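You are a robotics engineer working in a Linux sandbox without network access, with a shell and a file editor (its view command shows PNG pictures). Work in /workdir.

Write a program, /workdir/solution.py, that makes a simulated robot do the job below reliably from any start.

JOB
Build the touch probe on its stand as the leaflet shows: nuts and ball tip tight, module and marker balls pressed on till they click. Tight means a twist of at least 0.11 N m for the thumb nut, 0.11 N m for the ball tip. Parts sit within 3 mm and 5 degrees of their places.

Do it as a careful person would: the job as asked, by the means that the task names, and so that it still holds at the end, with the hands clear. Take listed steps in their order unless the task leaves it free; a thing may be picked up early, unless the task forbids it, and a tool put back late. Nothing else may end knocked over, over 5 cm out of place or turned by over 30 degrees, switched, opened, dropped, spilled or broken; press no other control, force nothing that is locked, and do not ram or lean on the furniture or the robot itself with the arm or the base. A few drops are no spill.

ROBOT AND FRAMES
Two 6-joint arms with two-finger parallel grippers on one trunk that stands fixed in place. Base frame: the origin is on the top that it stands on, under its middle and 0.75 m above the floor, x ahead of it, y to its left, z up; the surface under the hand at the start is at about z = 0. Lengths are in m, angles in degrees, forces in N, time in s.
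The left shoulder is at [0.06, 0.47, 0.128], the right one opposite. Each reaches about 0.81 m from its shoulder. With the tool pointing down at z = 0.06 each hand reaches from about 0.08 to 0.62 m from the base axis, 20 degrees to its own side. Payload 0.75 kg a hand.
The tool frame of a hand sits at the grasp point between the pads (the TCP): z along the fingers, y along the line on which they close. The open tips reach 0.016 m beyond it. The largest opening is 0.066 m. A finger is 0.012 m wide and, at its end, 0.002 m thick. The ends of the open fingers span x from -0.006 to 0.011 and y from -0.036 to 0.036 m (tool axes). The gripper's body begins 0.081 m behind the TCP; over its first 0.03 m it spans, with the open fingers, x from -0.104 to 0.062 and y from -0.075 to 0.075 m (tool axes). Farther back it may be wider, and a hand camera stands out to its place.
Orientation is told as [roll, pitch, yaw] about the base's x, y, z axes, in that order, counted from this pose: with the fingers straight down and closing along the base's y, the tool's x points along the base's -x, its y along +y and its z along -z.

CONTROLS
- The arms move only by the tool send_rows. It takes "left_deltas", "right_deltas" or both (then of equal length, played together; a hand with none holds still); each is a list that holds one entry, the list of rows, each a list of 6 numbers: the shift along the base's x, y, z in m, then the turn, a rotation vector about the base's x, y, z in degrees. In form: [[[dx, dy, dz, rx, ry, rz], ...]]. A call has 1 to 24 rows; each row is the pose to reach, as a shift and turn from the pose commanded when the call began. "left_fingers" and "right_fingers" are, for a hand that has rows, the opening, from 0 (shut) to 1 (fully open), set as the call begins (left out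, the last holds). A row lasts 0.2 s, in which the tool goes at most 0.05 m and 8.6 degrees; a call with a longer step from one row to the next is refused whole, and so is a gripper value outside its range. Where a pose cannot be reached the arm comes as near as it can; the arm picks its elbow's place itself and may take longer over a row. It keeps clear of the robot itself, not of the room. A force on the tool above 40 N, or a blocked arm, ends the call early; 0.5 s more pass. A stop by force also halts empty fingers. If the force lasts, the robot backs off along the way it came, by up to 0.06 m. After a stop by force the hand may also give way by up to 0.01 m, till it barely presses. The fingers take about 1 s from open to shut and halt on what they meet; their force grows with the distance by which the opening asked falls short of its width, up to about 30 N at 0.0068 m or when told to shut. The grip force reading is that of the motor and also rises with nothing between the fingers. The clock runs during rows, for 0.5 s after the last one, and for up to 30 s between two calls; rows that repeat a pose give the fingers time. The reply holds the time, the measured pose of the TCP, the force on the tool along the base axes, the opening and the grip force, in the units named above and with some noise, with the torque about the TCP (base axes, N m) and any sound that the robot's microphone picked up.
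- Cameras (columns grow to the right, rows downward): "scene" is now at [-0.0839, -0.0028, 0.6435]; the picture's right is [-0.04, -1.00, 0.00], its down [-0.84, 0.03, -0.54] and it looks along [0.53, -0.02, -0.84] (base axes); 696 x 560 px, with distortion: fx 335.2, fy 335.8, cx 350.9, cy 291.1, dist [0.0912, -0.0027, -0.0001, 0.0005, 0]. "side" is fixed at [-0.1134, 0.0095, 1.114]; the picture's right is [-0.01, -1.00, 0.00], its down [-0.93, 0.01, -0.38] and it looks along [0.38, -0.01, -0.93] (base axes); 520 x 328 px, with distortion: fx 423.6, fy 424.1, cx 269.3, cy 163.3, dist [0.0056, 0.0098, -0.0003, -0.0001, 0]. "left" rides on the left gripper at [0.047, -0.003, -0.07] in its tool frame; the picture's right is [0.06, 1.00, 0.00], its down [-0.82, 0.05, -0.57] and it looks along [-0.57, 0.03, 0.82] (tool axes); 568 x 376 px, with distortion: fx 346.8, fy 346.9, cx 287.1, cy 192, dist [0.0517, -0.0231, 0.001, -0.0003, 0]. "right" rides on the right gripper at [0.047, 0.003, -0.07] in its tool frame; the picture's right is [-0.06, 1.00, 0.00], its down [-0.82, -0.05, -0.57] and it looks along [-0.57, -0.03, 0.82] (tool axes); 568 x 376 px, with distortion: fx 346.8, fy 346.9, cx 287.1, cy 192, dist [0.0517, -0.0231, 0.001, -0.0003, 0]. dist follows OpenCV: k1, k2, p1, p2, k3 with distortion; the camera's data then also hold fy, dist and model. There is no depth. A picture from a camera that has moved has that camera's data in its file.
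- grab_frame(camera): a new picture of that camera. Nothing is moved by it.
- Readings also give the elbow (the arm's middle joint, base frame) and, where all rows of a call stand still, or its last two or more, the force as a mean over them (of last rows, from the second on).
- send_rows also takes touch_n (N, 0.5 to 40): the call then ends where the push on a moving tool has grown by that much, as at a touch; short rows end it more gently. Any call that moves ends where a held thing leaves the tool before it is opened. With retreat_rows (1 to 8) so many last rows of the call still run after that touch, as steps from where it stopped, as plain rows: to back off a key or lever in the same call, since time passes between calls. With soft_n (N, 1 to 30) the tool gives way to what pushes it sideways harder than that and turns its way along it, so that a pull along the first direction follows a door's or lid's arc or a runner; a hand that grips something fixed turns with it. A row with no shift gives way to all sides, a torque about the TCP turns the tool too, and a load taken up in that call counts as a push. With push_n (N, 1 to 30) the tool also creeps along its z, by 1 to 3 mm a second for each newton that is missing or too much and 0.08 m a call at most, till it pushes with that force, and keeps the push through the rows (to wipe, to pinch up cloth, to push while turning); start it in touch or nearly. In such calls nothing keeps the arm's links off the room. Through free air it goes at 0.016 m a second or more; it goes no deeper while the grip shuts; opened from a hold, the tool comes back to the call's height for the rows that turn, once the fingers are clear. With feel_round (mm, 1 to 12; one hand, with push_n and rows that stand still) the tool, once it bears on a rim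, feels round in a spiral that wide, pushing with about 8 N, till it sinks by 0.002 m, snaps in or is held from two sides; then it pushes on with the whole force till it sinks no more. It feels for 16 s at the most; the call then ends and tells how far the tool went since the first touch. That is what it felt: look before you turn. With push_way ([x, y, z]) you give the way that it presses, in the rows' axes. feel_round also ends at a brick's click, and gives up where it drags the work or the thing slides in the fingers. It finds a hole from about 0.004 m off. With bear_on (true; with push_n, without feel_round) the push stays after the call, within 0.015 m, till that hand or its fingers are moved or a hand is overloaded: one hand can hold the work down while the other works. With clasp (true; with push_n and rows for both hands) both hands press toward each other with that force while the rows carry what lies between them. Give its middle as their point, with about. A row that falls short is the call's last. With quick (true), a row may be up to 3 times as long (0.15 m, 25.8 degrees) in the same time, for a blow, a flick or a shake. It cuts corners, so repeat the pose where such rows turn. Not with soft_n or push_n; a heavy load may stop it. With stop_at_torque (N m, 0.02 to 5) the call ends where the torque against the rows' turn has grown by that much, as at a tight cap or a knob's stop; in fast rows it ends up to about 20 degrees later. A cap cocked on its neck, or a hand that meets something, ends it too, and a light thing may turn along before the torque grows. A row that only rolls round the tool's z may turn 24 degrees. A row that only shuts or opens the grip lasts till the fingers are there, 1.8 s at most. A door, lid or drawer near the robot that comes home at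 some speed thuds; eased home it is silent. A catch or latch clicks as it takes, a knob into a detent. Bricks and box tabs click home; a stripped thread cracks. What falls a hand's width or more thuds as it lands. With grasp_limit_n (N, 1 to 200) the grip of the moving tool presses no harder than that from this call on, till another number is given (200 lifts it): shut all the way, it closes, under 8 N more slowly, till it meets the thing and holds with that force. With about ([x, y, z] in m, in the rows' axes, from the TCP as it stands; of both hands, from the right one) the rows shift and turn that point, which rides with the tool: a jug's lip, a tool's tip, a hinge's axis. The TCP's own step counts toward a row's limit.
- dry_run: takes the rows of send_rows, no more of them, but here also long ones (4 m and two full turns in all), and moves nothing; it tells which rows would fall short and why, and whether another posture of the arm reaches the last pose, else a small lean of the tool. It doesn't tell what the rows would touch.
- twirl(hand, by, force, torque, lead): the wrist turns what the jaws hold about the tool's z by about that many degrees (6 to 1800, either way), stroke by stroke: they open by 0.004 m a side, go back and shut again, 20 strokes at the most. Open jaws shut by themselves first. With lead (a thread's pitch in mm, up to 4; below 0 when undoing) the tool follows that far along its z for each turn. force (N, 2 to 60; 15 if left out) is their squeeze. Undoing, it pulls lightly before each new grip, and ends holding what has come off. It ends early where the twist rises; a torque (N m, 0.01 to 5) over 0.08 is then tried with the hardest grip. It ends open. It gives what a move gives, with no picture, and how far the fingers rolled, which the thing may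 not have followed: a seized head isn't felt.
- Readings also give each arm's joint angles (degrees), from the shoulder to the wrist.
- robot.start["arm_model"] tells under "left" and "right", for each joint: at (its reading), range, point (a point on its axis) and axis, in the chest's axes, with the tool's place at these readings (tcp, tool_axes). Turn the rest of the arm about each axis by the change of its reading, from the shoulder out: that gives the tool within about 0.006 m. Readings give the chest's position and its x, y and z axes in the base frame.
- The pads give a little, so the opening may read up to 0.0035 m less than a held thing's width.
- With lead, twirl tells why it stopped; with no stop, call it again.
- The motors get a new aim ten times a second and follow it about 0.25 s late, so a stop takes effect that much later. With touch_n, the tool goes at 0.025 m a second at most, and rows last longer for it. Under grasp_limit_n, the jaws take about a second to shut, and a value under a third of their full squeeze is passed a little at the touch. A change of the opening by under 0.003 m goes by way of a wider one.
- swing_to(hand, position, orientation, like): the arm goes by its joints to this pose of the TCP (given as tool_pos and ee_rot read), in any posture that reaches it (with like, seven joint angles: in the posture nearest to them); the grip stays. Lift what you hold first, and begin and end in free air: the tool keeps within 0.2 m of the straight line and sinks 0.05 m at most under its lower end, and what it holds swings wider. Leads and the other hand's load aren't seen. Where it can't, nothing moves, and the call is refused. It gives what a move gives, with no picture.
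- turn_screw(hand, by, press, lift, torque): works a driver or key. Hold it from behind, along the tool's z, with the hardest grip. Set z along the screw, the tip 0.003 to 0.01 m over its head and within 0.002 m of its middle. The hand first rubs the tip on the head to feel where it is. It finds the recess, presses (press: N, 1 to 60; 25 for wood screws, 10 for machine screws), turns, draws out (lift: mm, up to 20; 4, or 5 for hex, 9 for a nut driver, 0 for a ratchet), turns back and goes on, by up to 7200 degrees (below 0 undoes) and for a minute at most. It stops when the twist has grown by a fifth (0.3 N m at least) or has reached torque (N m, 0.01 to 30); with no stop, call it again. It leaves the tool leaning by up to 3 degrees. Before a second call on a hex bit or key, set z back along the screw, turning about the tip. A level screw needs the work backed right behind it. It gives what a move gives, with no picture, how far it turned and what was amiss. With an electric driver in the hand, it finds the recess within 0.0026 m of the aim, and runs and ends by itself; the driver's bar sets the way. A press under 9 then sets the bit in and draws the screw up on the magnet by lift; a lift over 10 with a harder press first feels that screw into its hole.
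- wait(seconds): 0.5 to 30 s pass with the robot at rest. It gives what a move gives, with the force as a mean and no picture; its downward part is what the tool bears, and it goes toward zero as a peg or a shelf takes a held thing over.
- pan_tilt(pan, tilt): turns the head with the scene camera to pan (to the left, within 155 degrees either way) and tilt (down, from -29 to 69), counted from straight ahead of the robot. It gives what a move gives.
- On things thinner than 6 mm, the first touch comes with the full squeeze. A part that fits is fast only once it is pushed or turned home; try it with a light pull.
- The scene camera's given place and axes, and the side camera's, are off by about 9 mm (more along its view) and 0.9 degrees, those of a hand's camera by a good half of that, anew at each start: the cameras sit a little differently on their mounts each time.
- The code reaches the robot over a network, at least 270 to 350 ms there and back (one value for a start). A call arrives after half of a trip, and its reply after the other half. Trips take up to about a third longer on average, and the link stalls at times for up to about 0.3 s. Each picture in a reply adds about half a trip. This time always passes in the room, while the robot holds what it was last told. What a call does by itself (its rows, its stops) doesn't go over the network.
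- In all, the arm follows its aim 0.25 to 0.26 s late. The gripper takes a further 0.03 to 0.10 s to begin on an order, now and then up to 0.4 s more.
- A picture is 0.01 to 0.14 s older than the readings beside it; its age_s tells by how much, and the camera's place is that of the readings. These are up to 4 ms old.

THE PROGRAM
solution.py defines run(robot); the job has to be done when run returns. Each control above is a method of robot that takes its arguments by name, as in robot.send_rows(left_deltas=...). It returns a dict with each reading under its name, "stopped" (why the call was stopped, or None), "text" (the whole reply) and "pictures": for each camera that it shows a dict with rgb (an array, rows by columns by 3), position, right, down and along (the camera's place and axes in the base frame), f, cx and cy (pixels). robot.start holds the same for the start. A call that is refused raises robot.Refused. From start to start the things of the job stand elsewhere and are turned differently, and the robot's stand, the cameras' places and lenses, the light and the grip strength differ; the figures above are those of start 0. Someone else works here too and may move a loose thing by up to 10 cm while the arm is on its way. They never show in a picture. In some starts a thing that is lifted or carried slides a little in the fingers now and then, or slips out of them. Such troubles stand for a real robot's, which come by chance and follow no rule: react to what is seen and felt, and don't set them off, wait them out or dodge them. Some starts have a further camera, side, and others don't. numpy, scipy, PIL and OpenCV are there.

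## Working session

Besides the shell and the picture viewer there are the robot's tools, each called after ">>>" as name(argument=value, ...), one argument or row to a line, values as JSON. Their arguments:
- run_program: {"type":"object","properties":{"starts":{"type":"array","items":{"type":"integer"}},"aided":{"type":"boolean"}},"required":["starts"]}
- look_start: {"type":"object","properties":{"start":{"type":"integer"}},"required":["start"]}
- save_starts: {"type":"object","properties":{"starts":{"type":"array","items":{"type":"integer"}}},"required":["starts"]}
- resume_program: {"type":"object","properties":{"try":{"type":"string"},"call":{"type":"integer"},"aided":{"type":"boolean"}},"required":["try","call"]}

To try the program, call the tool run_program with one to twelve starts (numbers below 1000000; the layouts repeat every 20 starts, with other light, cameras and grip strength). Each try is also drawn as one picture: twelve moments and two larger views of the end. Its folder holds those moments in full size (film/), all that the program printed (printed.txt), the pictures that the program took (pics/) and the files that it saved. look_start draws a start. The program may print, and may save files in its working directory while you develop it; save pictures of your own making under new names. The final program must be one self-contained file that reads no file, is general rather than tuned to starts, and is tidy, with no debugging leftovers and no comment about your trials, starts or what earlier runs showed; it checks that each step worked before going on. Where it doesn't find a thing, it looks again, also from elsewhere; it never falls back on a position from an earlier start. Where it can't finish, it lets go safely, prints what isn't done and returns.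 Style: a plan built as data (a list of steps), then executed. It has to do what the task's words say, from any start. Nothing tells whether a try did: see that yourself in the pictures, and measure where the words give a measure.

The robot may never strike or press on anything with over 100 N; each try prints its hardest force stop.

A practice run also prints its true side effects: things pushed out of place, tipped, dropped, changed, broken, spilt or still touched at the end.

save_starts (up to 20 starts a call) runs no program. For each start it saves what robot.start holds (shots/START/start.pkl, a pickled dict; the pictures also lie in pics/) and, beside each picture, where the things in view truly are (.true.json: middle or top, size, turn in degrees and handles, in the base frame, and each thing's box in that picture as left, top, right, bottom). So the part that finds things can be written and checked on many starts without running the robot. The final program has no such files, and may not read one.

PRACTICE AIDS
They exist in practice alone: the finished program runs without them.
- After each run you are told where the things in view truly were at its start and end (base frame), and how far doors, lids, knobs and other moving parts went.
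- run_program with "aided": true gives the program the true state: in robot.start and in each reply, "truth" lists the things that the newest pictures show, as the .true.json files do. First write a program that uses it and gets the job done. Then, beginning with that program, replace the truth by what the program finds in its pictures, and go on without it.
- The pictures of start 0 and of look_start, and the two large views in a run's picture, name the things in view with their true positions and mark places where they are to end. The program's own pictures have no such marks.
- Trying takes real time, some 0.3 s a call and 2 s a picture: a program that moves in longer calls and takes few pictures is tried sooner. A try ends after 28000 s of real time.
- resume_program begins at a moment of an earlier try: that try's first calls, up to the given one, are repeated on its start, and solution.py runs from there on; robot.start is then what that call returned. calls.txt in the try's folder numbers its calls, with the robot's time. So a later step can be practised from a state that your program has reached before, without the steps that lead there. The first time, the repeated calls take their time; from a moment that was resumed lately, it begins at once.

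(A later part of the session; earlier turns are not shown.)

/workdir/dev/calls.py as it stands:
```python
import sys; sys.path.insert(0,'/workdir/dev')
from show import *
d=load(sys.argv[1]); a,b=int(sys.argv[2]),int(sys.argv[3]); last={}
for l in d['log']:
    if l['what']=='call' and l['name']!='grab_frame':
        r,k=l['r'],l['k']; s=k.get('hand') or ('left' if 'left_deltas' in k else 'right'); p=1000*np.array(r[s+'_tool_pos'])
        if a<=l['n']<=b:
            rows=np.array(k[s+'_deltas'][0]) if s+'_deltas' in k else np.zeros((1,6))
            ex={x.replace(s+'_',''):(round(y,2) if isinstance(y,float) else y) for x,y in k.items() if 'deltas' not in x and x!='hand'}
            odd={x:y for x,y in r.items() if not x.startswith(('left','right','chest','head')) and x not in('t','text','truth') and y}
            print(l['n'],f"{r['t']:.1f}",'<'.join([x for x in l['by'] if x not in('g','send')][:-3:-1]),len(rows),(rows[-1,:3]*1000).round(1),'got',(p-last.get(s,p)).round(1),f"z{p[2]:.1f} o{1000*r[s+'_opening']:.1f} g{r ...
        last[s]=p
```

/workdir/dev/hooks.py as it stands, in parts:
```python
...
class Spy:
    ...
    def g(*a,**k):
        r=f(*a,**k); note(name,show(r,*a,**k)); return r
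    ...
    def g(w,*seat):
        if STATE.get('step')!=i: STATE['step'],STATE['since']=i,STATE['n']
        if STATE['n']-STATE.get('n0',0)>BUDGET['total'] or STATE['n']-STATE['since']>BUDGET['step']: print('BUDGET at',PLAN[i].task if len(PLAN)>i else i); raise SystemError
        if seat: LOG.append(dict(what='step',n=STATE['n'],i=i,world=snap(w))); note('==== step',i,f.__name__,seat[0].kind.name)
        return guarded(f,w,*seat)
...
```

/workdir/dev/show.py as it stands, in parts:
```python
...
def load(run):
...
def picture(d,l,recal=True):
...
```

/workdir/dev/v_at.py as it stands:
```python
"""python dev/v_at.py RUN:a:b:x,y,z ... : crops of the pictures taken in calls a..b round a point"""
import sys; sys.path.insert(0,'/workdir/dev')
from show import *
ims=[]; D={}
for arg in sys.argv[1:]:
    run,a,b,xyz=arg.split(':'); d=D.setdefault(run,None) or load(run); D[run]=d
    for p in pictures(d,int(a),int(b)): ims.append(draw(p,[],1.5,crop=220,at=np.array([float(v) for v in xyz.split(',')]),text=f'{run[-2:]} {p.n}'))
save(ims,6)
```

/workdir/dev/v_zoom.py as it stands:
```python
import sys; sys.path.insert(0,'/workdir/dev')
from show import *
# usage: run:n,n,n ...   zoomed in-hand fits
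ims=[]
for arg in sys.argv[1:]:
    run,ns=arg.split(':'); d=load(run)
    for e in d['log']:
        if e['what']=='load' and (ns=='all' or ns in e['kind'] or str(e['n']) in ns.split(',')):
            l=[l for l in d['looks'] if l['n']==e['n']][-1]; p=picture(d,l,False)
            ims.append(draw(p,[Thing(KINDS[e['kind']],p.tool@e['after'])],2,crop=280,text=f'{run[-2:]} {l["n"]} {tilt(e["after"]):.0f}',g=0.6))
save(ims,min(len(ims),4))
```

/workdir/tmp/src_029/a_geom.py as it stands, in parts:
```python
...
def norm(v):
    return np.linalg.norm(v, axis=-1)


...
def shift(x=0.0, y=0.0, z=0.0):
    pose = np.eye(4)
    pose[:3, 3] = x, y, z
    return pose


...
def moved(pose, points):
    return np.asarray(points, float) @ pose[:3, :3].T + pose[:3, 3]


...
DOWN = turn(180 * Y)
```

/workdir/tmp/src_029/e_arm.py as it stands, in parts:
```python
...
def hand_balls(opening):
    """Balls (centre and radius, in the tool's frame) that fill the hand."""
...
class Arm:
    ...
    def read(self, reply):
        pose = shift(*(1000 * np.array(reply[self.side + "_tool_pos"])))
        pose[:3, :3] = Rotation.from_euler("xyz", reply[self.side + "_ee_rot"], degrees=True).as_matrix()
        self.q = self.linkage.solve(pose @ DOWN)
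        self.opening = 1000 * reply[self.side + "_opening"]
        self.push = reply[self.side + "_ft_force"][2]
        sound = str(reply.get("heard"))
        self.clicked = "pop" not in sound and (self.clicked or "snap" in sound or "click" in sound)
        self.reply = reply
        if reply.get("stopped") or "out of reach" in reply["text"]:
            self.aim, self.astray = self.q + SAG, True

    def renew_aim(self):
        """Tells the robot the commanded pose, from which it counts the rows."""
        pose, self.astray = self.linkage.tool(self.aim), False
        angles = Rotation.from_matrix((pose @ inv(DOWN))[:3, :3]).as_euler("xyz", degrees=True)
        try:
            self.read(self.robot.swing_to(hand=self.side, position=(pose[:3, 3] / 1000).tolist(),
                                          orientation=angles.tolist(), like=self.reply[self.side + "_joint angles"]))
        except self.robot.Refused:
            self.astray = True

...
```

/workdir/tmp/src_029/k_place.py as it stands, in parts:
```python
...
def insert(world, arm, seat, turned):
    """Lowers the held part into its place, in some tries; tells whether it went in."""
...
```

View /workdir/tmp/a.png

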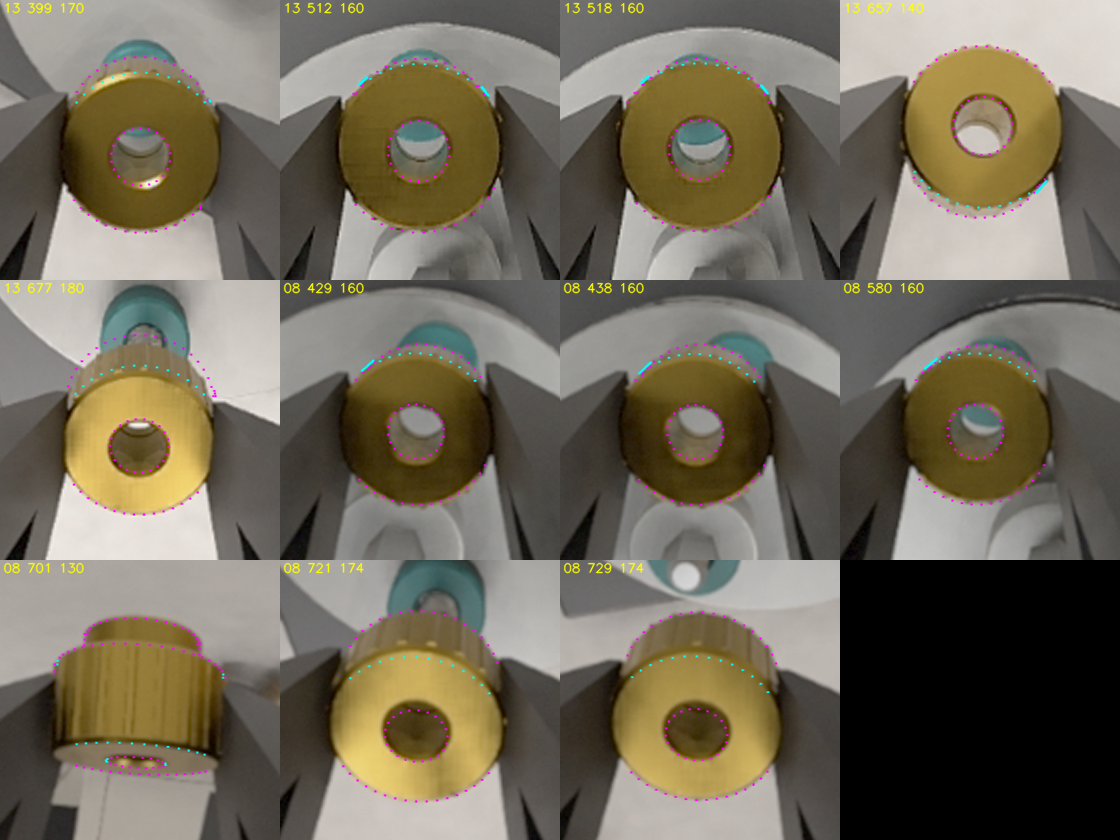

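```bash
cd /workdir && python - <<'E'
import sys; sys.path.insert(0,'dev')
from show import *
d=load('029_start115')
for l in d['log']:
    if l['what']=='call' and 'out of reach' in l['r']['text']:
        t=l['r']['text']; i=t.find('out of reach'); s='left' if 'left_deltas' in l['k'] else 'right'
        print(l['n'],l['by'][-4:],s,l['r'][s+'_tool_pos'],l['r'][s+'_ee_rot'],l['r'][s+'_joint angles'],t[max(0,i-80):i+200].replace('\n',' '))
        if l['n']>1160: break
E
awk '$1>=1018 && $1<=1048' runs/029_start115/notes.txt | cut -c1-180; python dev/calls.py 029_start115 1039 1049 | cut -c1-300
```

```text
1140 ['travel', 'fly', 'move', 'send'] right [0.1408, -0.1124, 0.0675] [-5.7, 33.1, 146.5] [92.9, 17.8, 0.0, 104.7, -30.8, 75.9, -42.7] 0, 104.7, -30.8, 75.9, -42.7] right_elbow: [0.0538, -0.3229, 0.3978] right hand out of reach, approached as far as the arm can: row 12 (row 12: the arm would meet the robot's body; short by 0.005 m and 5.0 degrees) right joints allow a turn about the tool's z of: [210.0, -130.0] 
1142 ['pick_up', 'land', 'land', 'send'] right [0.1376, -0.1008, 0.0733] [-2.4, 37.2, 156.9] [95.1, 19.4, 0.0, 102.6, -34.4, 77.8, -49.1] 0, 102.6, -34.4, 77.8, -49.1] right_elbow: [0.0453, -0.3141, 0.3922] right hand out of reach, approached as far as the arm can: row 7 (row 7: the arm would meet the robot's body; short by 0.008 m and 1.0 degrees) right joints allow a turn about the tool's z of: [0.0, -120.0] ches
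1148 ['travel', 'fly', 'move', 'send'] right [0.142, -0.1113, 0.0673] [-4.1, 34.0, 149.8] [93.1, 18.3, 0.0, 104.4, -31.4, 76.2, -45.2] 0, 104.4, -31.4, 76.2, -45.2] right_elbow: [0.0526, -0.3212, 0.3953] right hand out of reach, approached as far as the arm can: row 12 (row 12: the arm would meet the robot's body; short by 0.007 m and 6.0 degrees) right joints allow a turn about the tool's z of: [0.0, -130.0] ch
1150 ['pick_up', 'land', 'land', 'send'] right [0.1372, -0.1005, 0.0727] [-2.7, 36.9, 157.1] [95.2, 19.2, 0.0, 102.9, -34.5, 77.3, -49.2] 0, 102.9, -34.5, 77.3, -49.2] right_elbow: [0.0448, -0.3188, 0.3917] right hand out of reach, approached as far as the arm can: row 6 (row 6: the arm would meet the robot's body; short by 0.007 m and 0.0 degrees) right joints allow a turn about the tool's z of: [0.0, -120.0] ches
1156 ['travel', 'fly', 'move', 'send'] right [0.1408, -0.1083, 0.069] [-3.8, 34.7, 151.5] [93.6, 18.5, 0.0, 103.9, -32.1, 76.5, -46.2] 0, 103.9, -32.1, 76.5, -46.2] right_elbow: [0.0502, -0.3184, 0.3908] right hand out of reach, approached as far as the arm can: row 12 (row 12: the arm would meet the robot's body; short by 0.005 m and 4.0 degrees) right joints allow a turn about the tool's z of: [0.0, -120.0] ch
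1158 ['pick_up', 'land', 'land', 'send'] right [0.1358, -0.1004, 0.0731] [-2.7, 36.7, 157.3] [95.3, 19.1, 0.0, 103.0, -34.4, 77.2, -49.3] 0, 103.0, -34.4, 77.2, -49.3] right_elbow: [0.0447, -0.3171, 0.3898] right hand out of reach, approached as far as the arm can: row 6 (row 6: the arm would meet the robot's body; short by 0.005 m and 0.0 degrees) right joints allow a turn about the tool's z of: [0.0, -120.0] ches
1294 ['travel', 'fly', 'move', 'send'] right [0.141, -0.1093, 0.0693] [-4.6, 34.4, 149.4] [93.4, 18.4, 0.0, 103.9, -31.8, 76.7, -44.7] 0, 103.9, -31.8, 76.7, -44.7] right_elbow: [0.0508, -0.3187, 0.3947] right hand out of reach, approached as far as the arm can: row 12 (row 12: the arm would meet the robot's body; short by 0.006 m and 6.0 degrees) right joints allow a turn about the tool's z of: [0.0, -130.0] ch
1018 sight_assembly 0.71 [-0.12 -0.   -0.69 -0.22] stand [334.8 -47.   -0.2   0.    0. ] host [-0.05 -0.04  0.    0.    0.   -0.17] now [ 0.23 -0.25  0.51 -0.08 59.77]
1018 seated 0.3 0.78 [-0.2 -0.1  0.3 -0.   0.   0. ] true (array([331., -50., 162.]), 0, -160.0)
1018 screw (np.True_, True)
1018 ==== step 21 build_in marker ball
1018 plan_grasp ball cost 5.6 right open 30 lean 20
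1022 judge ball [ 447.25 -317.66   18.27] tilt 0 score 0.61 views 2 true (array([ 443., -321.,   20.]), 0, 112.0)
1022 plan_grasp ball cost 5.6 right open 30 lean 20
1029 pick_up True opening 14.2 grip-plan [ 0.04  0.   -0.13 -0.01  0.06  0.04]
1032 sight_load 0.66 [ -7.66  -0.08  -0.38   0.04 -32.17   0.02]
1032 sight_assembly 0.58 [-0.7  -1.18  0.05  0.13] stand [334.1 -48.2  -0.1   0.    0.1] host [ 0.01 -0.    0.    0.    0.    0.02] now [ 0.24 -0.25  0.51 -0.08 59.78]
1032 insert False
1036 sight_load 0.83 [ 0.    0.01 -0.25  0.   -0.38  0.  ]
1037 sink to -4.0 at 5.8 miss [-0.17 -0.82] askew [-0.2 -0.2  0. ] F [ 0.2 -0.1 10.1]
1039 set_down [ 300.  -205.2    0.     0.   -60. ]
1039 ==== step 21 build_in marker ball
1039 plan_grasp ball cost 5.3 right open 30 lean 20
1043 judge ball [ 311.34 -202.84    4.94] tilt 78 score 0.56 views 2 true (array([ 308., -206.,    7.]), 81, 146.0)
1043 plan_grasp ball cost inf
1043 plan_grasp ball cost inf
1043 plan_grasp ball cost inf
1043 plan_grasp ball cost 11.5 right open 30 lean 60
1043 plan_grasp ball cost 8.8 right open 36.8 lean 90
1048 ! !Mishap  ['the force on the tool passed i']
1048 ==== step 21 build_in marker ball
1048 plan_grasp ball cost 5.4 right open 30 lean 20
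1039 2416.1 move<back_off 7 [ 7.   3.8 50. ] got [ 2.4  0.9 38.7] z64.0 o29.5 g0 F [-0.2, -0.3, -3.1]  {'stops so far': '1, the hardest at 42 N'}
1040 2422.2 move<fly 24 [ 44.9   2.3 -12.7] got [48.9  5.6 -1. ] z63.0 o65.4 g0 F [0.6, 0.1, 2.4] {'fingers': 1.0} {'stops so far': '1, the hardest at 42 N'}
1042 2426.1 move<fly 12 [-39.5 -40.1  28.2] got [-38.9 -42.   21.9] z84.9 o65.4 g0 F [3.3, 2.8, -1.8] {'fingers': 1.0} {'stops so far': '1, the hardest at 42 N'}
1044 2431.2 move<fly 10 [  7.   53.5 -20.3] got [  6.1  52.  -17.1] z67.8 o43.8 g0 F [-2.5, -3.6, 1.0] {'fingers': 0.67} {'stops so far': '1, the hardest at 42 N'}
1045 2434.1 land<land 10 [ -0.1  -2.  -16.7] got [ 3.6  4.8 -7.5] z60.3 o43.8 g0 F [2.2, 2.9, 12.2]  {'stops so far': '1, the hardest at 42 N'}
1047 2438.2 land<land 13 [ -8.9 -15.9 -29.3] got [ 0.7 -5.9 -6.6] z53.7 o29.9 g0 F [2.0, 0.1, 32.1] {'fingers': 0.45} {'stops so far': '1, the hardest at 42 N'}
1048 2441.0 land<land 13 [ -6.   -6.4 -24.9] got [ 0.8  2.1 -1.8] z51.9 o29.9 g0 F [1.2, 2.4, 1.2]  {'stopped': 'stopped in row 10 (right hand): the force on the tool passed its limit at 41 N (the readings are from after the stop); the commanded pose is now the measured one', 'stops so far': '2, the
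1049 2442.5 renew_aim<move 1 [0. 0. 0.] got [-0.4  0.1  0.2] z52.1 o29.9 g0 F [-1.1, -0.6, -1.2] {'position': [0.3325280168858711, -0.18936516462213307, 0.05887038566877837], 'orientation': [-5.908579851898731, 13.917110864294981, 59.6477427849751], 'like': [50.0, 22.3, 0.0, 95.3, -8.4, 76.5, -7.5]}
```

```bash
cd /workdir && awk '$1>=1193 && $1<=1262' runs/029_start115/notes.txt | cut -c1-190 | head -32; python dev/v_zoom.py 029_start115:ball
```

```text
1193 set_down [ 380.  -199.5    0.     0.   180. ]
1193 ==== step 22 build_in marker ball
1193 plan_grasp ball cost 3.9 right open 30 lean 0
1197 judge ball [ 382.95 -197.9    11.69] tilt 0 score 0.60 views 2 true (array([ 378., -200.,   12.]), 0, 25.0)
1197 plan_grasp ball cost 3.9 right open 30 lean 0
1204 pick_up True opening 13.7 grip-plan [-1.14  0.   -2.98 -0.01 -0.43  0.1 ]
1207 sight_load 0.66 [ -2.56  -0.12  -1.38   0.04 -12.23   0.04]
1207 sight_assembly 0.71 [ 0.23  0.17 -0.25  0.48] stand [339.4 -52.1   0.3   0.   -5.7] host [ 0.21  0.08  0.    0.   -0.   -0.03] now [ 0.93 -0.3   0.5  -0.09 57.2 ]
1209 sink to 2.2 at 5.9 miss [-0.39 -0.29] askew [-0.4  0.2  0.2] F [-0.6 -0.7  7.2]
1211 sight_load 0.79 [-2.08  0.01 -0.85  0.   -8.7  -0.  ]
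1211 sight_assembly 0.71 [ 0.   -0.09  0.01  0.26] stand [339.4 -52.2   0.3   0.   -5.4] host [ 0.01 -0.1   0.    0.    0.   -0.68] now [ 0.94 -0.39  0.51 -0.09 56.52]
1213 sink to 2.2 at 6.4 miss [-0.33 -0.83] askew [-0.6  0.1  0. ] F [ 2.4  4.4 10.5]
1215 sight_load 0.85 [-0.03 -0.01  0.05 -0.    0.    0.  ]
1215 sight_assembly 0.69 [-0.07  0.15  0.32  0.01] stand [339.3 -52.    0.6   0.   -5.4] host [-0.16 -0.01  0.    0.    0.   -0.63] now [ 0.78 -0.4   0.5  -0.1  55.89]
1217 sink to 2.2 at 6.2 miss [-0.34 -0.12] askew [-0.4  0.2  0. ] F [1.8 0.3 7.8]
1219 sight_load 0.85 [-0.02 -0.01  0.01 -0.    0.    0.  ]
1219 sight_assembly 0.72 [0.03 0.04 0.05 0.  ] stand [339.3 -52.    0.7   0.   -5.4] host [-0.17  0.04  0.    0.   -0.   -0.23] now [ 0.61 -0.37  0.5  -0.1  55.66]
1221 sink to 2.2 at 5.6 miss [ 0.24 -0.92] askew [-0.7 -0.2 -0. ] F [ 3.6  4.6 14.5]
1221 sink to -2.0 at 5.6 miss [ 0.24 -0.92] askew [-0.7 -0.2 -0. ] F [ 3.6  4.6 14.5]
1222 click_home False
1224 sight_load 0.85 [-0.01 -0.   -0.03 -0.    0.    0.  ]
1224 sight_assembly 0.72 [ 0.1  -0.18  0.13  0.06] stand [339.4 -52.2   0.8   0.   -5.4] host [-0.32 -0.16  0.    0.   -0.   -0.25] now [ 0.29 -0.53  0.5  -0.1  55.41]
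1226 sink to 2.2 at 1.5 miss [ 2.05 -0.51] askew [ 0.1 -0.4 -0.1] F [-3.4 -2.8  0.8]
1228 sink to -2.0 at -0.7 miss [ 2.8  -0.57] askew [ 0.1 -0.5 -0.3] F [-1.5 -0.9  7.1]
1230 click_home False
1232 sight_load 0.85 [-0.02 -0.   -0.01 -0.    0.    0.  ]
1232 sight_assembly 0.73 [-0.1   0.1   0.11 -0.02] stand [339.3 -52.1   0.9   0.   -5.4] host [-0.05  0.01  0.    0.   -0.   -0.07] now [ 0.24 -0.51  0.5  -0.1  55.35]
1235 sink to 2.2 at 5.6 miss [ 0.25 -0.3 ] askew [-0.3  0.  -0.1] F [1.9 2.4 9.3]
1235 sink to -2.0 at 5.6 miss [ 0.25 -0.3 ] askew [-0.3  0.  -0.1] F [1.9 2.4 9.3]
1237 click_home False
1239 sight_load 0.82 [ 0.01  0.   -0.04  0.   -0.   -0.  ]
1239 sight_assembly 0.72 [-0.09  0.04 -0.19  0.03] stand [339.2 -52.    0.7   0.   -5.4] host [-0.04  0.02  0.    0.   -0.   -0.08] now [ 0.2  -0.5   0.51 -0.1  55.27]
```

View /workdir/tmp/a.png

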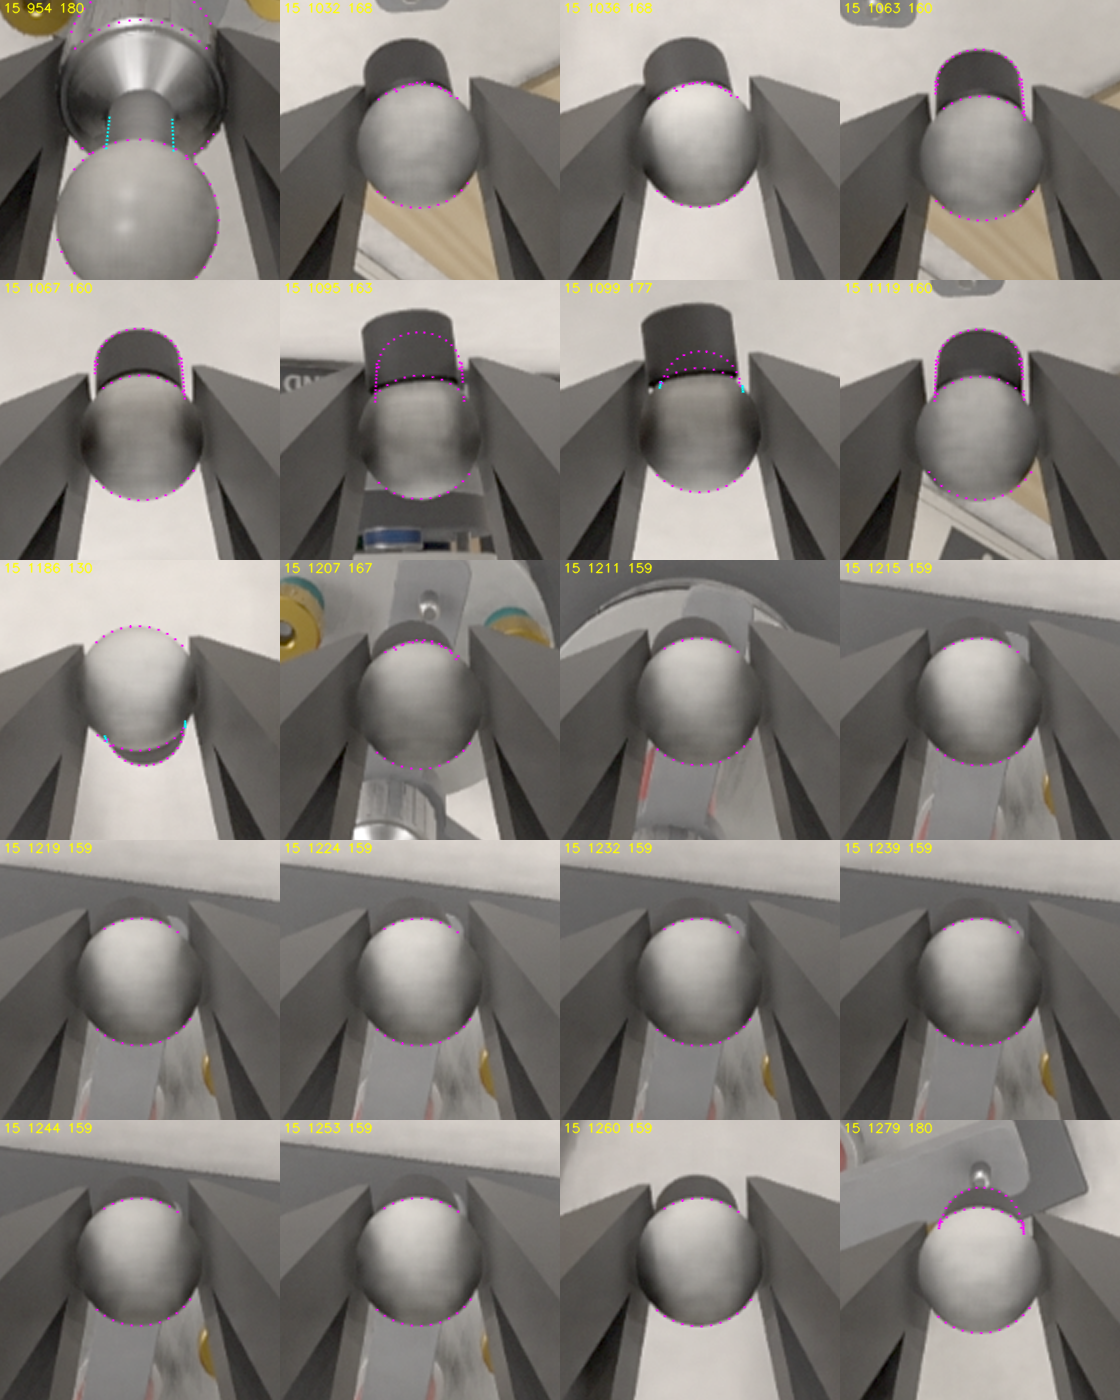

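```bash
cd /workdir && awk '$1>=1138 && $1<=1146' runs/029_start108/notes.txt | cut -c1-190 | head -32; awk '$1>=1195 && $1<=1216' runs/029_start108/notes.txt | cut -c1-190 | head -32;  python dev/v_at.py 029_start108:1138:1146:227,-397,6 029_start108:1195:1216:227,-397,6; python - <<'E'
import sys; sys.path.insert(0,'dev')
from show import *
d=load('029_start115')
for l in d['log']:
    if l['what']=='call' and 'out of reach' in l['r']['text']:
        r=l['r']; s='right'
        pose=shift(*(1000*np.array(r[s+'_tool_pos']))); pose[:3,:3]=Rotation.from_euler('xyz',r[s+'_ee_rot'],degrees=True).as_matrix(); pose=pose@DOWN
        b=hand_balls(44); c=moved(pose,b[:,:3]); g=norm(c[:,:2])-b[:,3]; i=g.argmin(); print(l['n'],g[i].round(1),b[i],c[i])
E
```

```text
1138 sight_assembly 0.67 [ 0.33 -0.92 -0.06 -0.3 ] stand [337.2  46.9   0.3   0.   -4.5] host [ 0.02 -0.02  0.    0.    0.   -0.03] now [ 0.08 -0.38 -0.04 -0.07 59.94]
1138 seated 0.2 0.7 [-0.1  0.   0.2  0.1  0.   0. ] true (array([357.,  88., 150.]), 0, 161.0)
1138 ==== step 23 build_in marker ball
1138 plan_grasp ball cost inf
1142 judge ball [ 236.72 -396.76    3.82] tilt 82 score 0.58 views 2 true (array([357.,  88., 150.]), 0, 161.0)
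1142 plan_grasp ball cost inf
1142 plan_grasp ball cost inf
1142 plan_grasp ball cost inf
1142 plan_grasp ball cost inf
1142 plan_grasp ball cost 80.2 right open 29.8 lean 90
1142 ==== step 23 build_in marker ball
1142 plan_grasp ball cost inf
1146 judge ball [ 234.98 -397.15    7.19] tilt 84 score 0.58 views 2 true (array([357.,  88., 150.]), 0, 161.0)
1146 plan_grasp ball cost inf
1146 plan_grasp ball cost inf
1146 plan_grasp ball cost inf
1146 plan_grasp ball cost inf
1146 plan_grasp ball cost 51.7 right open 29.8 lean 90
1146 ==== step 23 build_in marker ball
1146 plan_grasp ball cost inf
1195 judge ball [ 236.79 -396.87    4.41] tilt 79 score 0.56 views 2 true (array([357.,  88., 150.]), 0, 161.0)
1195 plan_grasp ball cost inf
1195 plan_grasp ball cost inf
1195 plan_grasp ball cost inf
1195 plan_grasp ball cost inf
1195 plan_grasp ball cost 78.8 right open 29.8 lean 90
1195 ==== step 23 build_in marker ball
1195 ==== step 23 build_in marker ball
1203 look_around (array([ 236.79, -396.87,    4.41]), 19)
1203 ==== step 23 build_in marker ball
1203 plan_grasp ball cost 5.6 right open 30 lean 20
1208 judge ball [ 254.17 -310.58    7.94] tilt 81 score 0.37 views 2 true (array([357.,  88., 150.]), 0, 161.0)
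1208 plan_grasp ball cost inf
1208 plan_grasp ball cost inf
1208 plan_grasp ball cost inf
1208 plan_grasp ball cost 14.6 right open 30 lean 40
1208 plan_grasp ball cost 16.7 right open 29.8 lean 90
1211 pick_up False opening 43.7 
1211 ==== step 23 build_in marker ball
1211 plan_grasp ball cost inf
1216 judge ball [ 254.08 -310.56   11.16] tilt 77 score 0.31 views 2 true (array([357.,  88., 150.]), 0, 161.0)
1216 ==== step 23 build_in marker ball
1140 28.1 [ -84.   -9. -114.   22.] [ 28.75 -41.07 117.4 ]
1142 23.8 [ -84.   -9. -114.   22.] [ 14.16 -43.56 113.54]
1148 29.1 [ -84.   -9. -114.   22.] [ 26.96 -43.39 115.13]
1150 24.3 [ -84.   -9. -114.   22.] [ 13.51 -44.32 113.67]
1156 27.1 [ -84.   -9. -114.   22.] [ 23.58 -43.03 115.19]
1158 24.3 [ -84.   -9. -114.   22.] [ 12.05 -44.71 114.54]
1294 26.6 [ -84.   -9. -114.   22.] [ 25.65 -41.28 116.2 ]
1296 22.5 [ -84.   -9. -114.   22.] [ 12.01 -42.86 116.05]
1302 26.1 [ -84.   -9. -114.   22.] [ 19.99 -43.78 114.02]
1304 23.6 [ -84.   -9. -114.   22.] [ 11.99 -44.05 115.43]
1319 25.5 [ -84.   -9. -114.   22.] [ 18.55 -43.72 114.59]
1321 22.9 [ -84.   -9. -114.   22.] [ 13.44 -42.88 115.6 ]
1327 26.3 [ -84.   -9. -114.   22.] [ 24.93 -41.38 117.62]
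1329 23.3 [ -84.   -9. -114.   22.] [ 13.5  -43.26 116.21]
1335 26.5 [ -84.   -9. -114.   22.] [ 27.82 -39.76 118.65]
1337 22.7 [ -84.   -9. -114.   22.] [ 13.6  -42.63 114.73]
1344 24.1 [ -84.   -9. -114.   22.] [ 13.45 -44.08 115.33]
1350 25.6 [ -84.   -9. -114.   22.] [ 25.19 -40.42 117.79]
1352 23.2 [ -84.   -9. -114.   22.] [ 14.3  -42.92 116.37]
1358 27.1 [ -84.   -9. -114.   22.] [ 22.24 -43.76 115.03]
1360 23.2 [ -84.   -9. -114.   22.] [ 12.55 -43.45 116.03]
```

View /workdir/tmp/a.png

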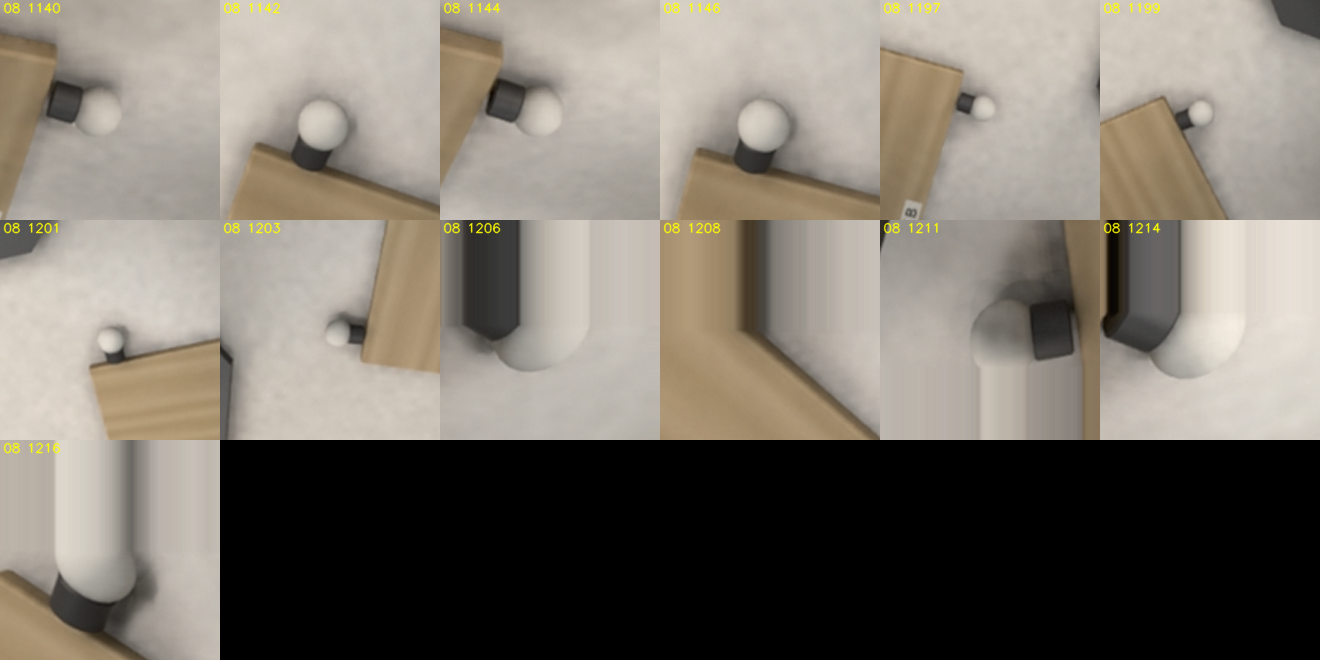

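```bash
cd /workdir && cat dev/slips.py; ls runs | sed 's/_start/ /' | awk '{a[$1]=a[$1]" "$2} END{for(k in a) print k,a[k]}' | sort | tail -20; cat > tmp/t80.py <<'E'
import pickle,glob,numpy as np,re
tot=0
for run in sorted(glob.glob('runs/0*')):
    if int(run[5:8])<11: continue
    try: d=pickle.load(open(run+'/data.pkl','rb'))
    except Exception: continue
    log=d['log']; kind=None; picks=0; out=[]; t0=0
    for i,l in enumerate(log):
        if l['what']=='note':
            if l['text'].startswith('===='): kind=' '.join(l['text'].split()[-2:])
            if l['text'].startswith('pick_up True'): picks+=1
        if l['what']=='call' and l['name']=='send_rows':
            s='left' if 'left_deltas' in l['k'] else 'right'
            if l['k'].get(s+'_fingers')==0: t0=l['r']['t']; held=l['r'][s+'_opening']>0.004
            elif l['k'].get(s+'_fingers'): held=False
            elif t0 and held and l['r'][s+'_opening']<0.003:
                held=False; p=1000*np.array(l['r'][s+'_tool_pos']); after=None
                for m in log[i+1:i+90]:
                    if m['what']=='note' and m['text'].startswith('judge'): after=m['text'].split('true')[-1][:60]; break
                out.append(f"\n    {l['n']} {kind} at {p.round()} dt {l['r']['t']-t0:.0f} {[x for x in l['by'] if x not in ('g','send','move','land')][-2:]} -> {after}")
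    print(run[5:],picks,*out)
E
python tmp/t80.py | cut -c1-190
```

```text
import sys,re,glob,pickle
for run in sorted(sum([glob.glob('/workdir/runs/'+a+'*') for a in sys.argv[1:]],[])):
    d=pickle.load(open(run+'/data.pkl','rb')); kind=''; n=0; ev=[]; t=t0=0
    for l in d['log']:
        if l['what']=='note':
            x=l['text']
            if '====' in x: kind=x.split()[-1]
            if x.startswith('pick_up True'): n+=1; t0=t; first=True
            if x.startswith('sight_load') and first:
                first=False; v=[float(s) for s in re.findall(r'-?\d+\.?\d*(?:e[-+]\d+)?',x)]
                if len(v)>=7 and (abs(v[3])>2 or abs(v[1])>2 or abs(v[5])>3 or v[0]<.4): ev.append(f"{l['n']} {kind} fit{v[0]} x{v[1]:.0f} z{v[3]:.0f} r{v[5]:.0f}")
        if l['what']=='call':
            t=l['r'].get('t',t)
            if l['r']['stopped'] and 'screw' not in l['by'] and 'tighten' not in l['by']: ev.append(f"{l['n']} {kind} {'OUT' if 'left the tool' in l['r']['stopped'] else l['r']['stopped'][25:60]} {[b for b in l['by'] if b not in('g','send')][-1]}")
    print(run[-11:],n,'carries:','; '.join(ev))
010  22 24 25 27 30 32 35 36
011  20 23 26 29
012  0 1
013  20 23 34 38
014  20 23 34 38
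015  20
016  20
017  0 14
018  20
019  34
020  20
021  20
022  20
023  20
024  40 43 46 49 54 58
025  0
026  61 62 64 65 67 68 70 71 73 75 76 79
027  80 81 85 88 92 99
028  0
029  101 103 105 108 113 115
011_start20 9 
    143 sensor ring at [293.  40. 148.] dt 6 ['travel', 'fly'] ->  (array([157., -50.,   7.]), 0, 175.0)
011_start23 9
011_start26 0
011_start29 9
012_start0 0
012_start1 0
013_start20 0
013_start23 0
013_start34 0
013_start38 0
014_start20 10
014_start23 4
014_start34 10 
    379 tool plate at [436. 187. 123.] dt 2 ['back_off', 'steer'] ->  (array([437., 194.,  54.]), 0, -36.0)
014_start38 4
015_start20 0
016_start20 0
017_start0 0
017_start14 0
018_start20 0
019_start34 0
020_start20 0
021_start20 0
022_start20 0
023_start20 0
024_start40 16
024_start43 6 
    243 tool plate at [324. -58. 186.] dt 7 ['insert', 'line_up'] -> None
024_start46 15
024_start49 20 
    948 marker star at [ 125. -146.   59.] dt 3 ['travel', 'fly'] ->  (array([ 139., -136.,    7.]), 0, 111.0) 
    988 ball tip at [322. -49. 202.] dt 7 ['travel', 'fly'] ->  (array([ 325., -163.,   10.]), 96, -100.0)
024_start54 10 
    233 load cell at [349. -17.  96.] dt 7 ['insert', 'line_up'] ->  (array([ 459., -457.,   15.]), 0, 178.0) 
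    406 load cell at [349. -20. 107.] dt 5 ['travel', 'fly'] ->  (array([ 309., -552.,    7.]), 0, 78.0)
024_start58 14 
    272 amplifier module at [188. -72.  64.] dt 189 ['travel', 'fly'] ->  (array([185., -66.,  12.]), 0, 135.0)
025_start0 0
026_start61 3
026_start64 3
026_start65 10
026_start67 5
026_start68 0
026_start70 8
026_start73 3
026_start75 1
026_start76 1
026_start79 6 
    246 tool plate at [327.  13. 168.] dt 9 ['travel', 'fly'] ->  (array([428.,  11.,  24.]), 118, 110.0)
027_start80 12 
    337 marker ball at [127.  22.  74.] dt 37 ['travel', 'fly'] -> None
027_start81 25 
    175 probe stem at [313. -48. 185.] dt 5 ['travel', 'fly'] ->  (array([ 187., -112.,   28.]), 180, 142.0)
027_start85 8
027_start88 12
027_start92 12
027_start99 23
028_start0 0
029_start101 22 
    243 load cell at [ 179. -153.   58.] dt 3 ['pick_up', 'back_off'] ->  (array([ 207., -245.,    7.]), 0, 116.0) 
    573 thumb nut at [232. -71.  55.] dt 2 ['pick_up', 'back_off'] ->  (array([ 340., -556.,    8.]), 0, -149.0)
029_start103 21 
    187 load cell at [ 474. -140.   52.] dt 2 ['pick_up', 'back_off'] ->  (array([ 531., -271.,    7.]), 0, 50.0)
029_start105 12 
    150 sensor ring at [272.  47. 143.] dt 16 ['travel', 'fly'] ->  (array([329.,  49.,  39.]), 28, 34.0) 
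    189 sensor ring at [378. 150. 219.] dt 5 ['travel', 'fly'] ->  (array([413.,  27.,   6.]), 180, 106.0)
029_start108 22 
    549 thumb nut at [422.  44. 207.] dt 5 ['travel', 'fly'] ->  (array([ 357., -193.,   16.]), 0, 138.0)
029_start113 15 
    523 thumb nut at [264.  71. 151.] dt 48 ['insert', 'line_up'] ->  (array([262.,  81.,  88.]), 0, -26.0) 
    683 thumb nut at [263.  13. 147.] dt 26 ['insert', 'line_up'] ->  (array([262.,  18.,  88.]), 0, 148.0) 
    710 thumb nut at [264.  15. 177.] dt 3 ['pick_up', 'back_off'] ->  (array([255.,  65.,  82.]), 0, -138.0) 
    737 thumb nut at [256.  68. 146.] dt 2 ['pick_up', 'back_off'] ->  (array([255.,  10.,  88.]), 0, 142.0) 
    775 thumb nut at [259.  15. 133.] dt 3 ['travel', 'fly'] ->  (array([307.,  42.,  82.]), 0, -25.0) 
    807 thumb nut at [309.  43. 134.] dt 2 ['pick_up', 'back_off'] ->  (array([256.,  12.,  88.]), 0, 134.0) 
    848 thumb nut at [267.   6. 160.] dt 3 ['pick_up', 'back_off'] ->  (array([248.,  68.,  82.]), 0, -122.0)
029_start115 27 
    183 sensor ring at [431. 281.  96.] dt 5 ['travel', 'fly'] ->  (array([397., 368.,  14.]), 0, 26.0) 
    1068 marker ball at [ 159. -111.   29.] dt 24 ['put_aside', 'set_down'] ->  (array([ 308., -206.,    7.]), 81, 146.0)
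```

```bash
cd /workdir
cat dev/ed.py; cat src/g_calibrate.py | sed -n 1,102p; cat > tmp/t81.py <<'E'
import sys; sys.path.insert(0,'dev')
from show import *
out=[]
for run in sorted(glob.glob('runs/02[4679]*')):
    run=run[5:]
    try: d=load(run)
    except Exception as e: continue
    for e in d['log']:
        if e['what']=='load':
            l=[l for l in d['looks'] if l['n']==e['n']][-1]; p=picture(d,l,False)
            out.append(dict(run=run,e=e,l=l,cast=p.cast))
pickle.dump(out,open('tmp/loads.pkl','wb')); print(len(out))
E
python tmp/t81.py
```

```text
def sub(f,*pairs):
    f='/workdir/src/'+f if '/' not in f else f; s=open(f).read()
    for a,b in zip(pairs[::2],pairs[1::2]):
        if isinstance(a,tuple):
            assert s.count(a[0])==1,(s.count(a[0]),a[0]); i=s.index(a[0]); j=s.index(a[1],i+1) if a[1] else len(s); s=s[:i]+b+s[j:]
        else:
            assert s.count(a)==1,(s.count(a),a); s=s.replace(a,b)
    open(f,'w').write(s)
from f_world import *

# ---------------------------------------------------------------- calibration
# The arms' readings are off by some degrees, so each arm learns its errors from views of the stand.

LIKELY_ERRORS = np.repeat([2.0, 2.0, 4.0, 0.6, 1.5, 0.3], 3)
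STAND_VIEWS = (  # distance, yaw from the arm's own direction, lean
    (330, 0, 0), (250, 0, 20), (230, 60, 0), (210, 130, 10), (230, 0, -20), (200, -60, 0), (230, -130, 10), (190, 0, 10))
FINGER_EDGES = np.array([[[6.7, 0.19, 15.9], [-0.2, -0.11, 14.9]], [[8.6, 2.31, 12.9], [14.67, 16.0, -17.65]],
                         [[-2.2, -0.02, 13.2], [-14.8, 3.52, -21.2]]])


def find_stand(world):
    """Finds the stand with the head camera, which is turned elsewhere if it doesn't show it."""
    world.clear_hands()
    for head in (None, (0, 55), (25, 50), (-25, 50)):
        if head:
            world.robot.pan_tilt(pan=head[0], tilt=head[1])
        picture = Picture(world.robot.grab_frame(camera="scene")["pictures"]["scene"])
        guesses = itertools.product((200, 330, 460), (-195, -65, 65, 195), range(-40, 50, 10))
        best = matches(STAND, [shift(x, y) @ spun(2, yaw) for x, y, yaw in guesses], [picture], 70)[0]
        best = matches(STAND, [best.pose], [picture], 15)[0]
        if best.score > 0.4:
            world.stand = Thing(STAND, best.pose)
            world.parts = [world.stand]
            return True
    return False


def sight_stand(picture, stand, slack):
    """The stand's pose as a picture has it, searched within the slack, and the share of its edges that fits."""
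    along, rolls = picture.pose[:3, 2], np.linspace(-1, 1, 7) * slack / 8
    poses = [about(stand.middle, np.r_[depth * along, roll * along]) @ stand.pose
             for roll in rolls for depth in (-slack / 4, 0, slack / 4)]
    fits = []
    for guess in matches(STAND, poses, [picture], slack)[:3]:
        for reach in (8, 4):
            motion, _, share = picture.fit([guess], doubts(15, 5), reach=reach)
            guess.pose = motion @ guess.pose
        fits.append(guess.pose)
    turned = [Thing(STAND, pose @ spun(2, yaw)) for pose in fits for yaw in range(0, 360, 90)]
    fits = [(picture.fit([thing], doubts(5, 2), reach=2.5), thing) for thing in turned]
    (motion, _, share), thing = max(fits, key=lambda fit: fit[0][2])
    return motion @ thing.pose, share


def sight_fingers(arm, pictures):
    """The camera's mount as the fingers' edges tell it, from the mean of some pictures."""
    mean = copy(pictures[0])
    mean.smooth, mean.pose = np.mean([picture.smooth for picture in pictures], 0), arm.mount
    mean.clear = np.ones_like(mean.clear)
    edges = [line_points(*((edge + arm.opening / 2 * Y) * [1, side, 1])) for edge in FINGER_EDGES for side in (-1, 1)]
    fingers = Thing(Kind("fingers", Shape([Ball(DARK, 0.1, 0)], edges)), np.eye(4))
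    motion, _, share = mean.fit([fingers], doubts(3, 0.15), reach=14, pivot=mean.eye)
    return inv(motion) @ arm.mount if share > 0.6 else None


def adjust(world, sightings, mounts):
    """Sets the arms' errors and the stand's pose so that they agree with all that was seen."""
    first = world.stand.pose

    def misses(values):
        world.stand.pose = shift(*values[:2]) @ first @ spun(2, values[2])
        for arm, errors in zip(world.arms, values[3:].reshape(2, -1)):
            arm.set_errors(errors * LIKELY_ERRORS)
        lifted = shift(z=50)
        seen = [step_between(world.stand.pose @ lifted, arm.tool(q) @ arm.mount @ pose @ lifted)
                for arm, q, pose in sightings]
        seen += [step_between(inv(mount), inv(arm.mount)) * [3, 3, 3, 1, 1, 1] for arm, mount in mounts.items()]
        return np.r_[(np.array(seen) / np.repeat([0.3, 0.12], 3)).ravel(), values[3:]]

    rough = least_squares(misses, np.zeros(39), max_nfev=8).x
    return misses(least_squares(misses, rough, loss="soft_l1", f_scale=1.5, max_nfev=12).x)


def calibrate(world):
    """Learns each arm's errors; tells whether both arms saw the stand well enough."""
    sightings, mounts = [], {}
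    for arm in world.arms:
        pictures, count = [], 0
        for distance, yaw, lean in STAND_VIEWS:
            target = world.stand.pose[:3, 3] + 30 * Z
            yaw += bearing(target - arm.linkage.shoulder)
            pose = world.viewpoint(arm, target, distance if count else 330, yaw, lean)
            if pose is None:
                continue
            pictures.append(world.look_from(arm, pose))
            seen, share = sight_stand(pictures[-1], world.stand, (70, 30, 30, 16)[min(count, 3)])
            quarter = 90 * round(rotvec(inv(world.stand.pose) @ seen)[2] / 90)
            if not sightings:
                world.stand.pose, quarter = world.stand.pose @ spun(2, quarter), 0
            if share > 0.5 and not quarter:
                count += 1
                sightings.append((arm, arm.q, inv(pictures[-1].pose) @ seen))
                adjust(world, sightings, mounts)
        mount = sight_fingers(arm, pictures)
        if mount is not None:
            mounts[arm] = mount
        if count < 4:
            return False
    adjust(world, sightings, mounts)
    return True
749
```

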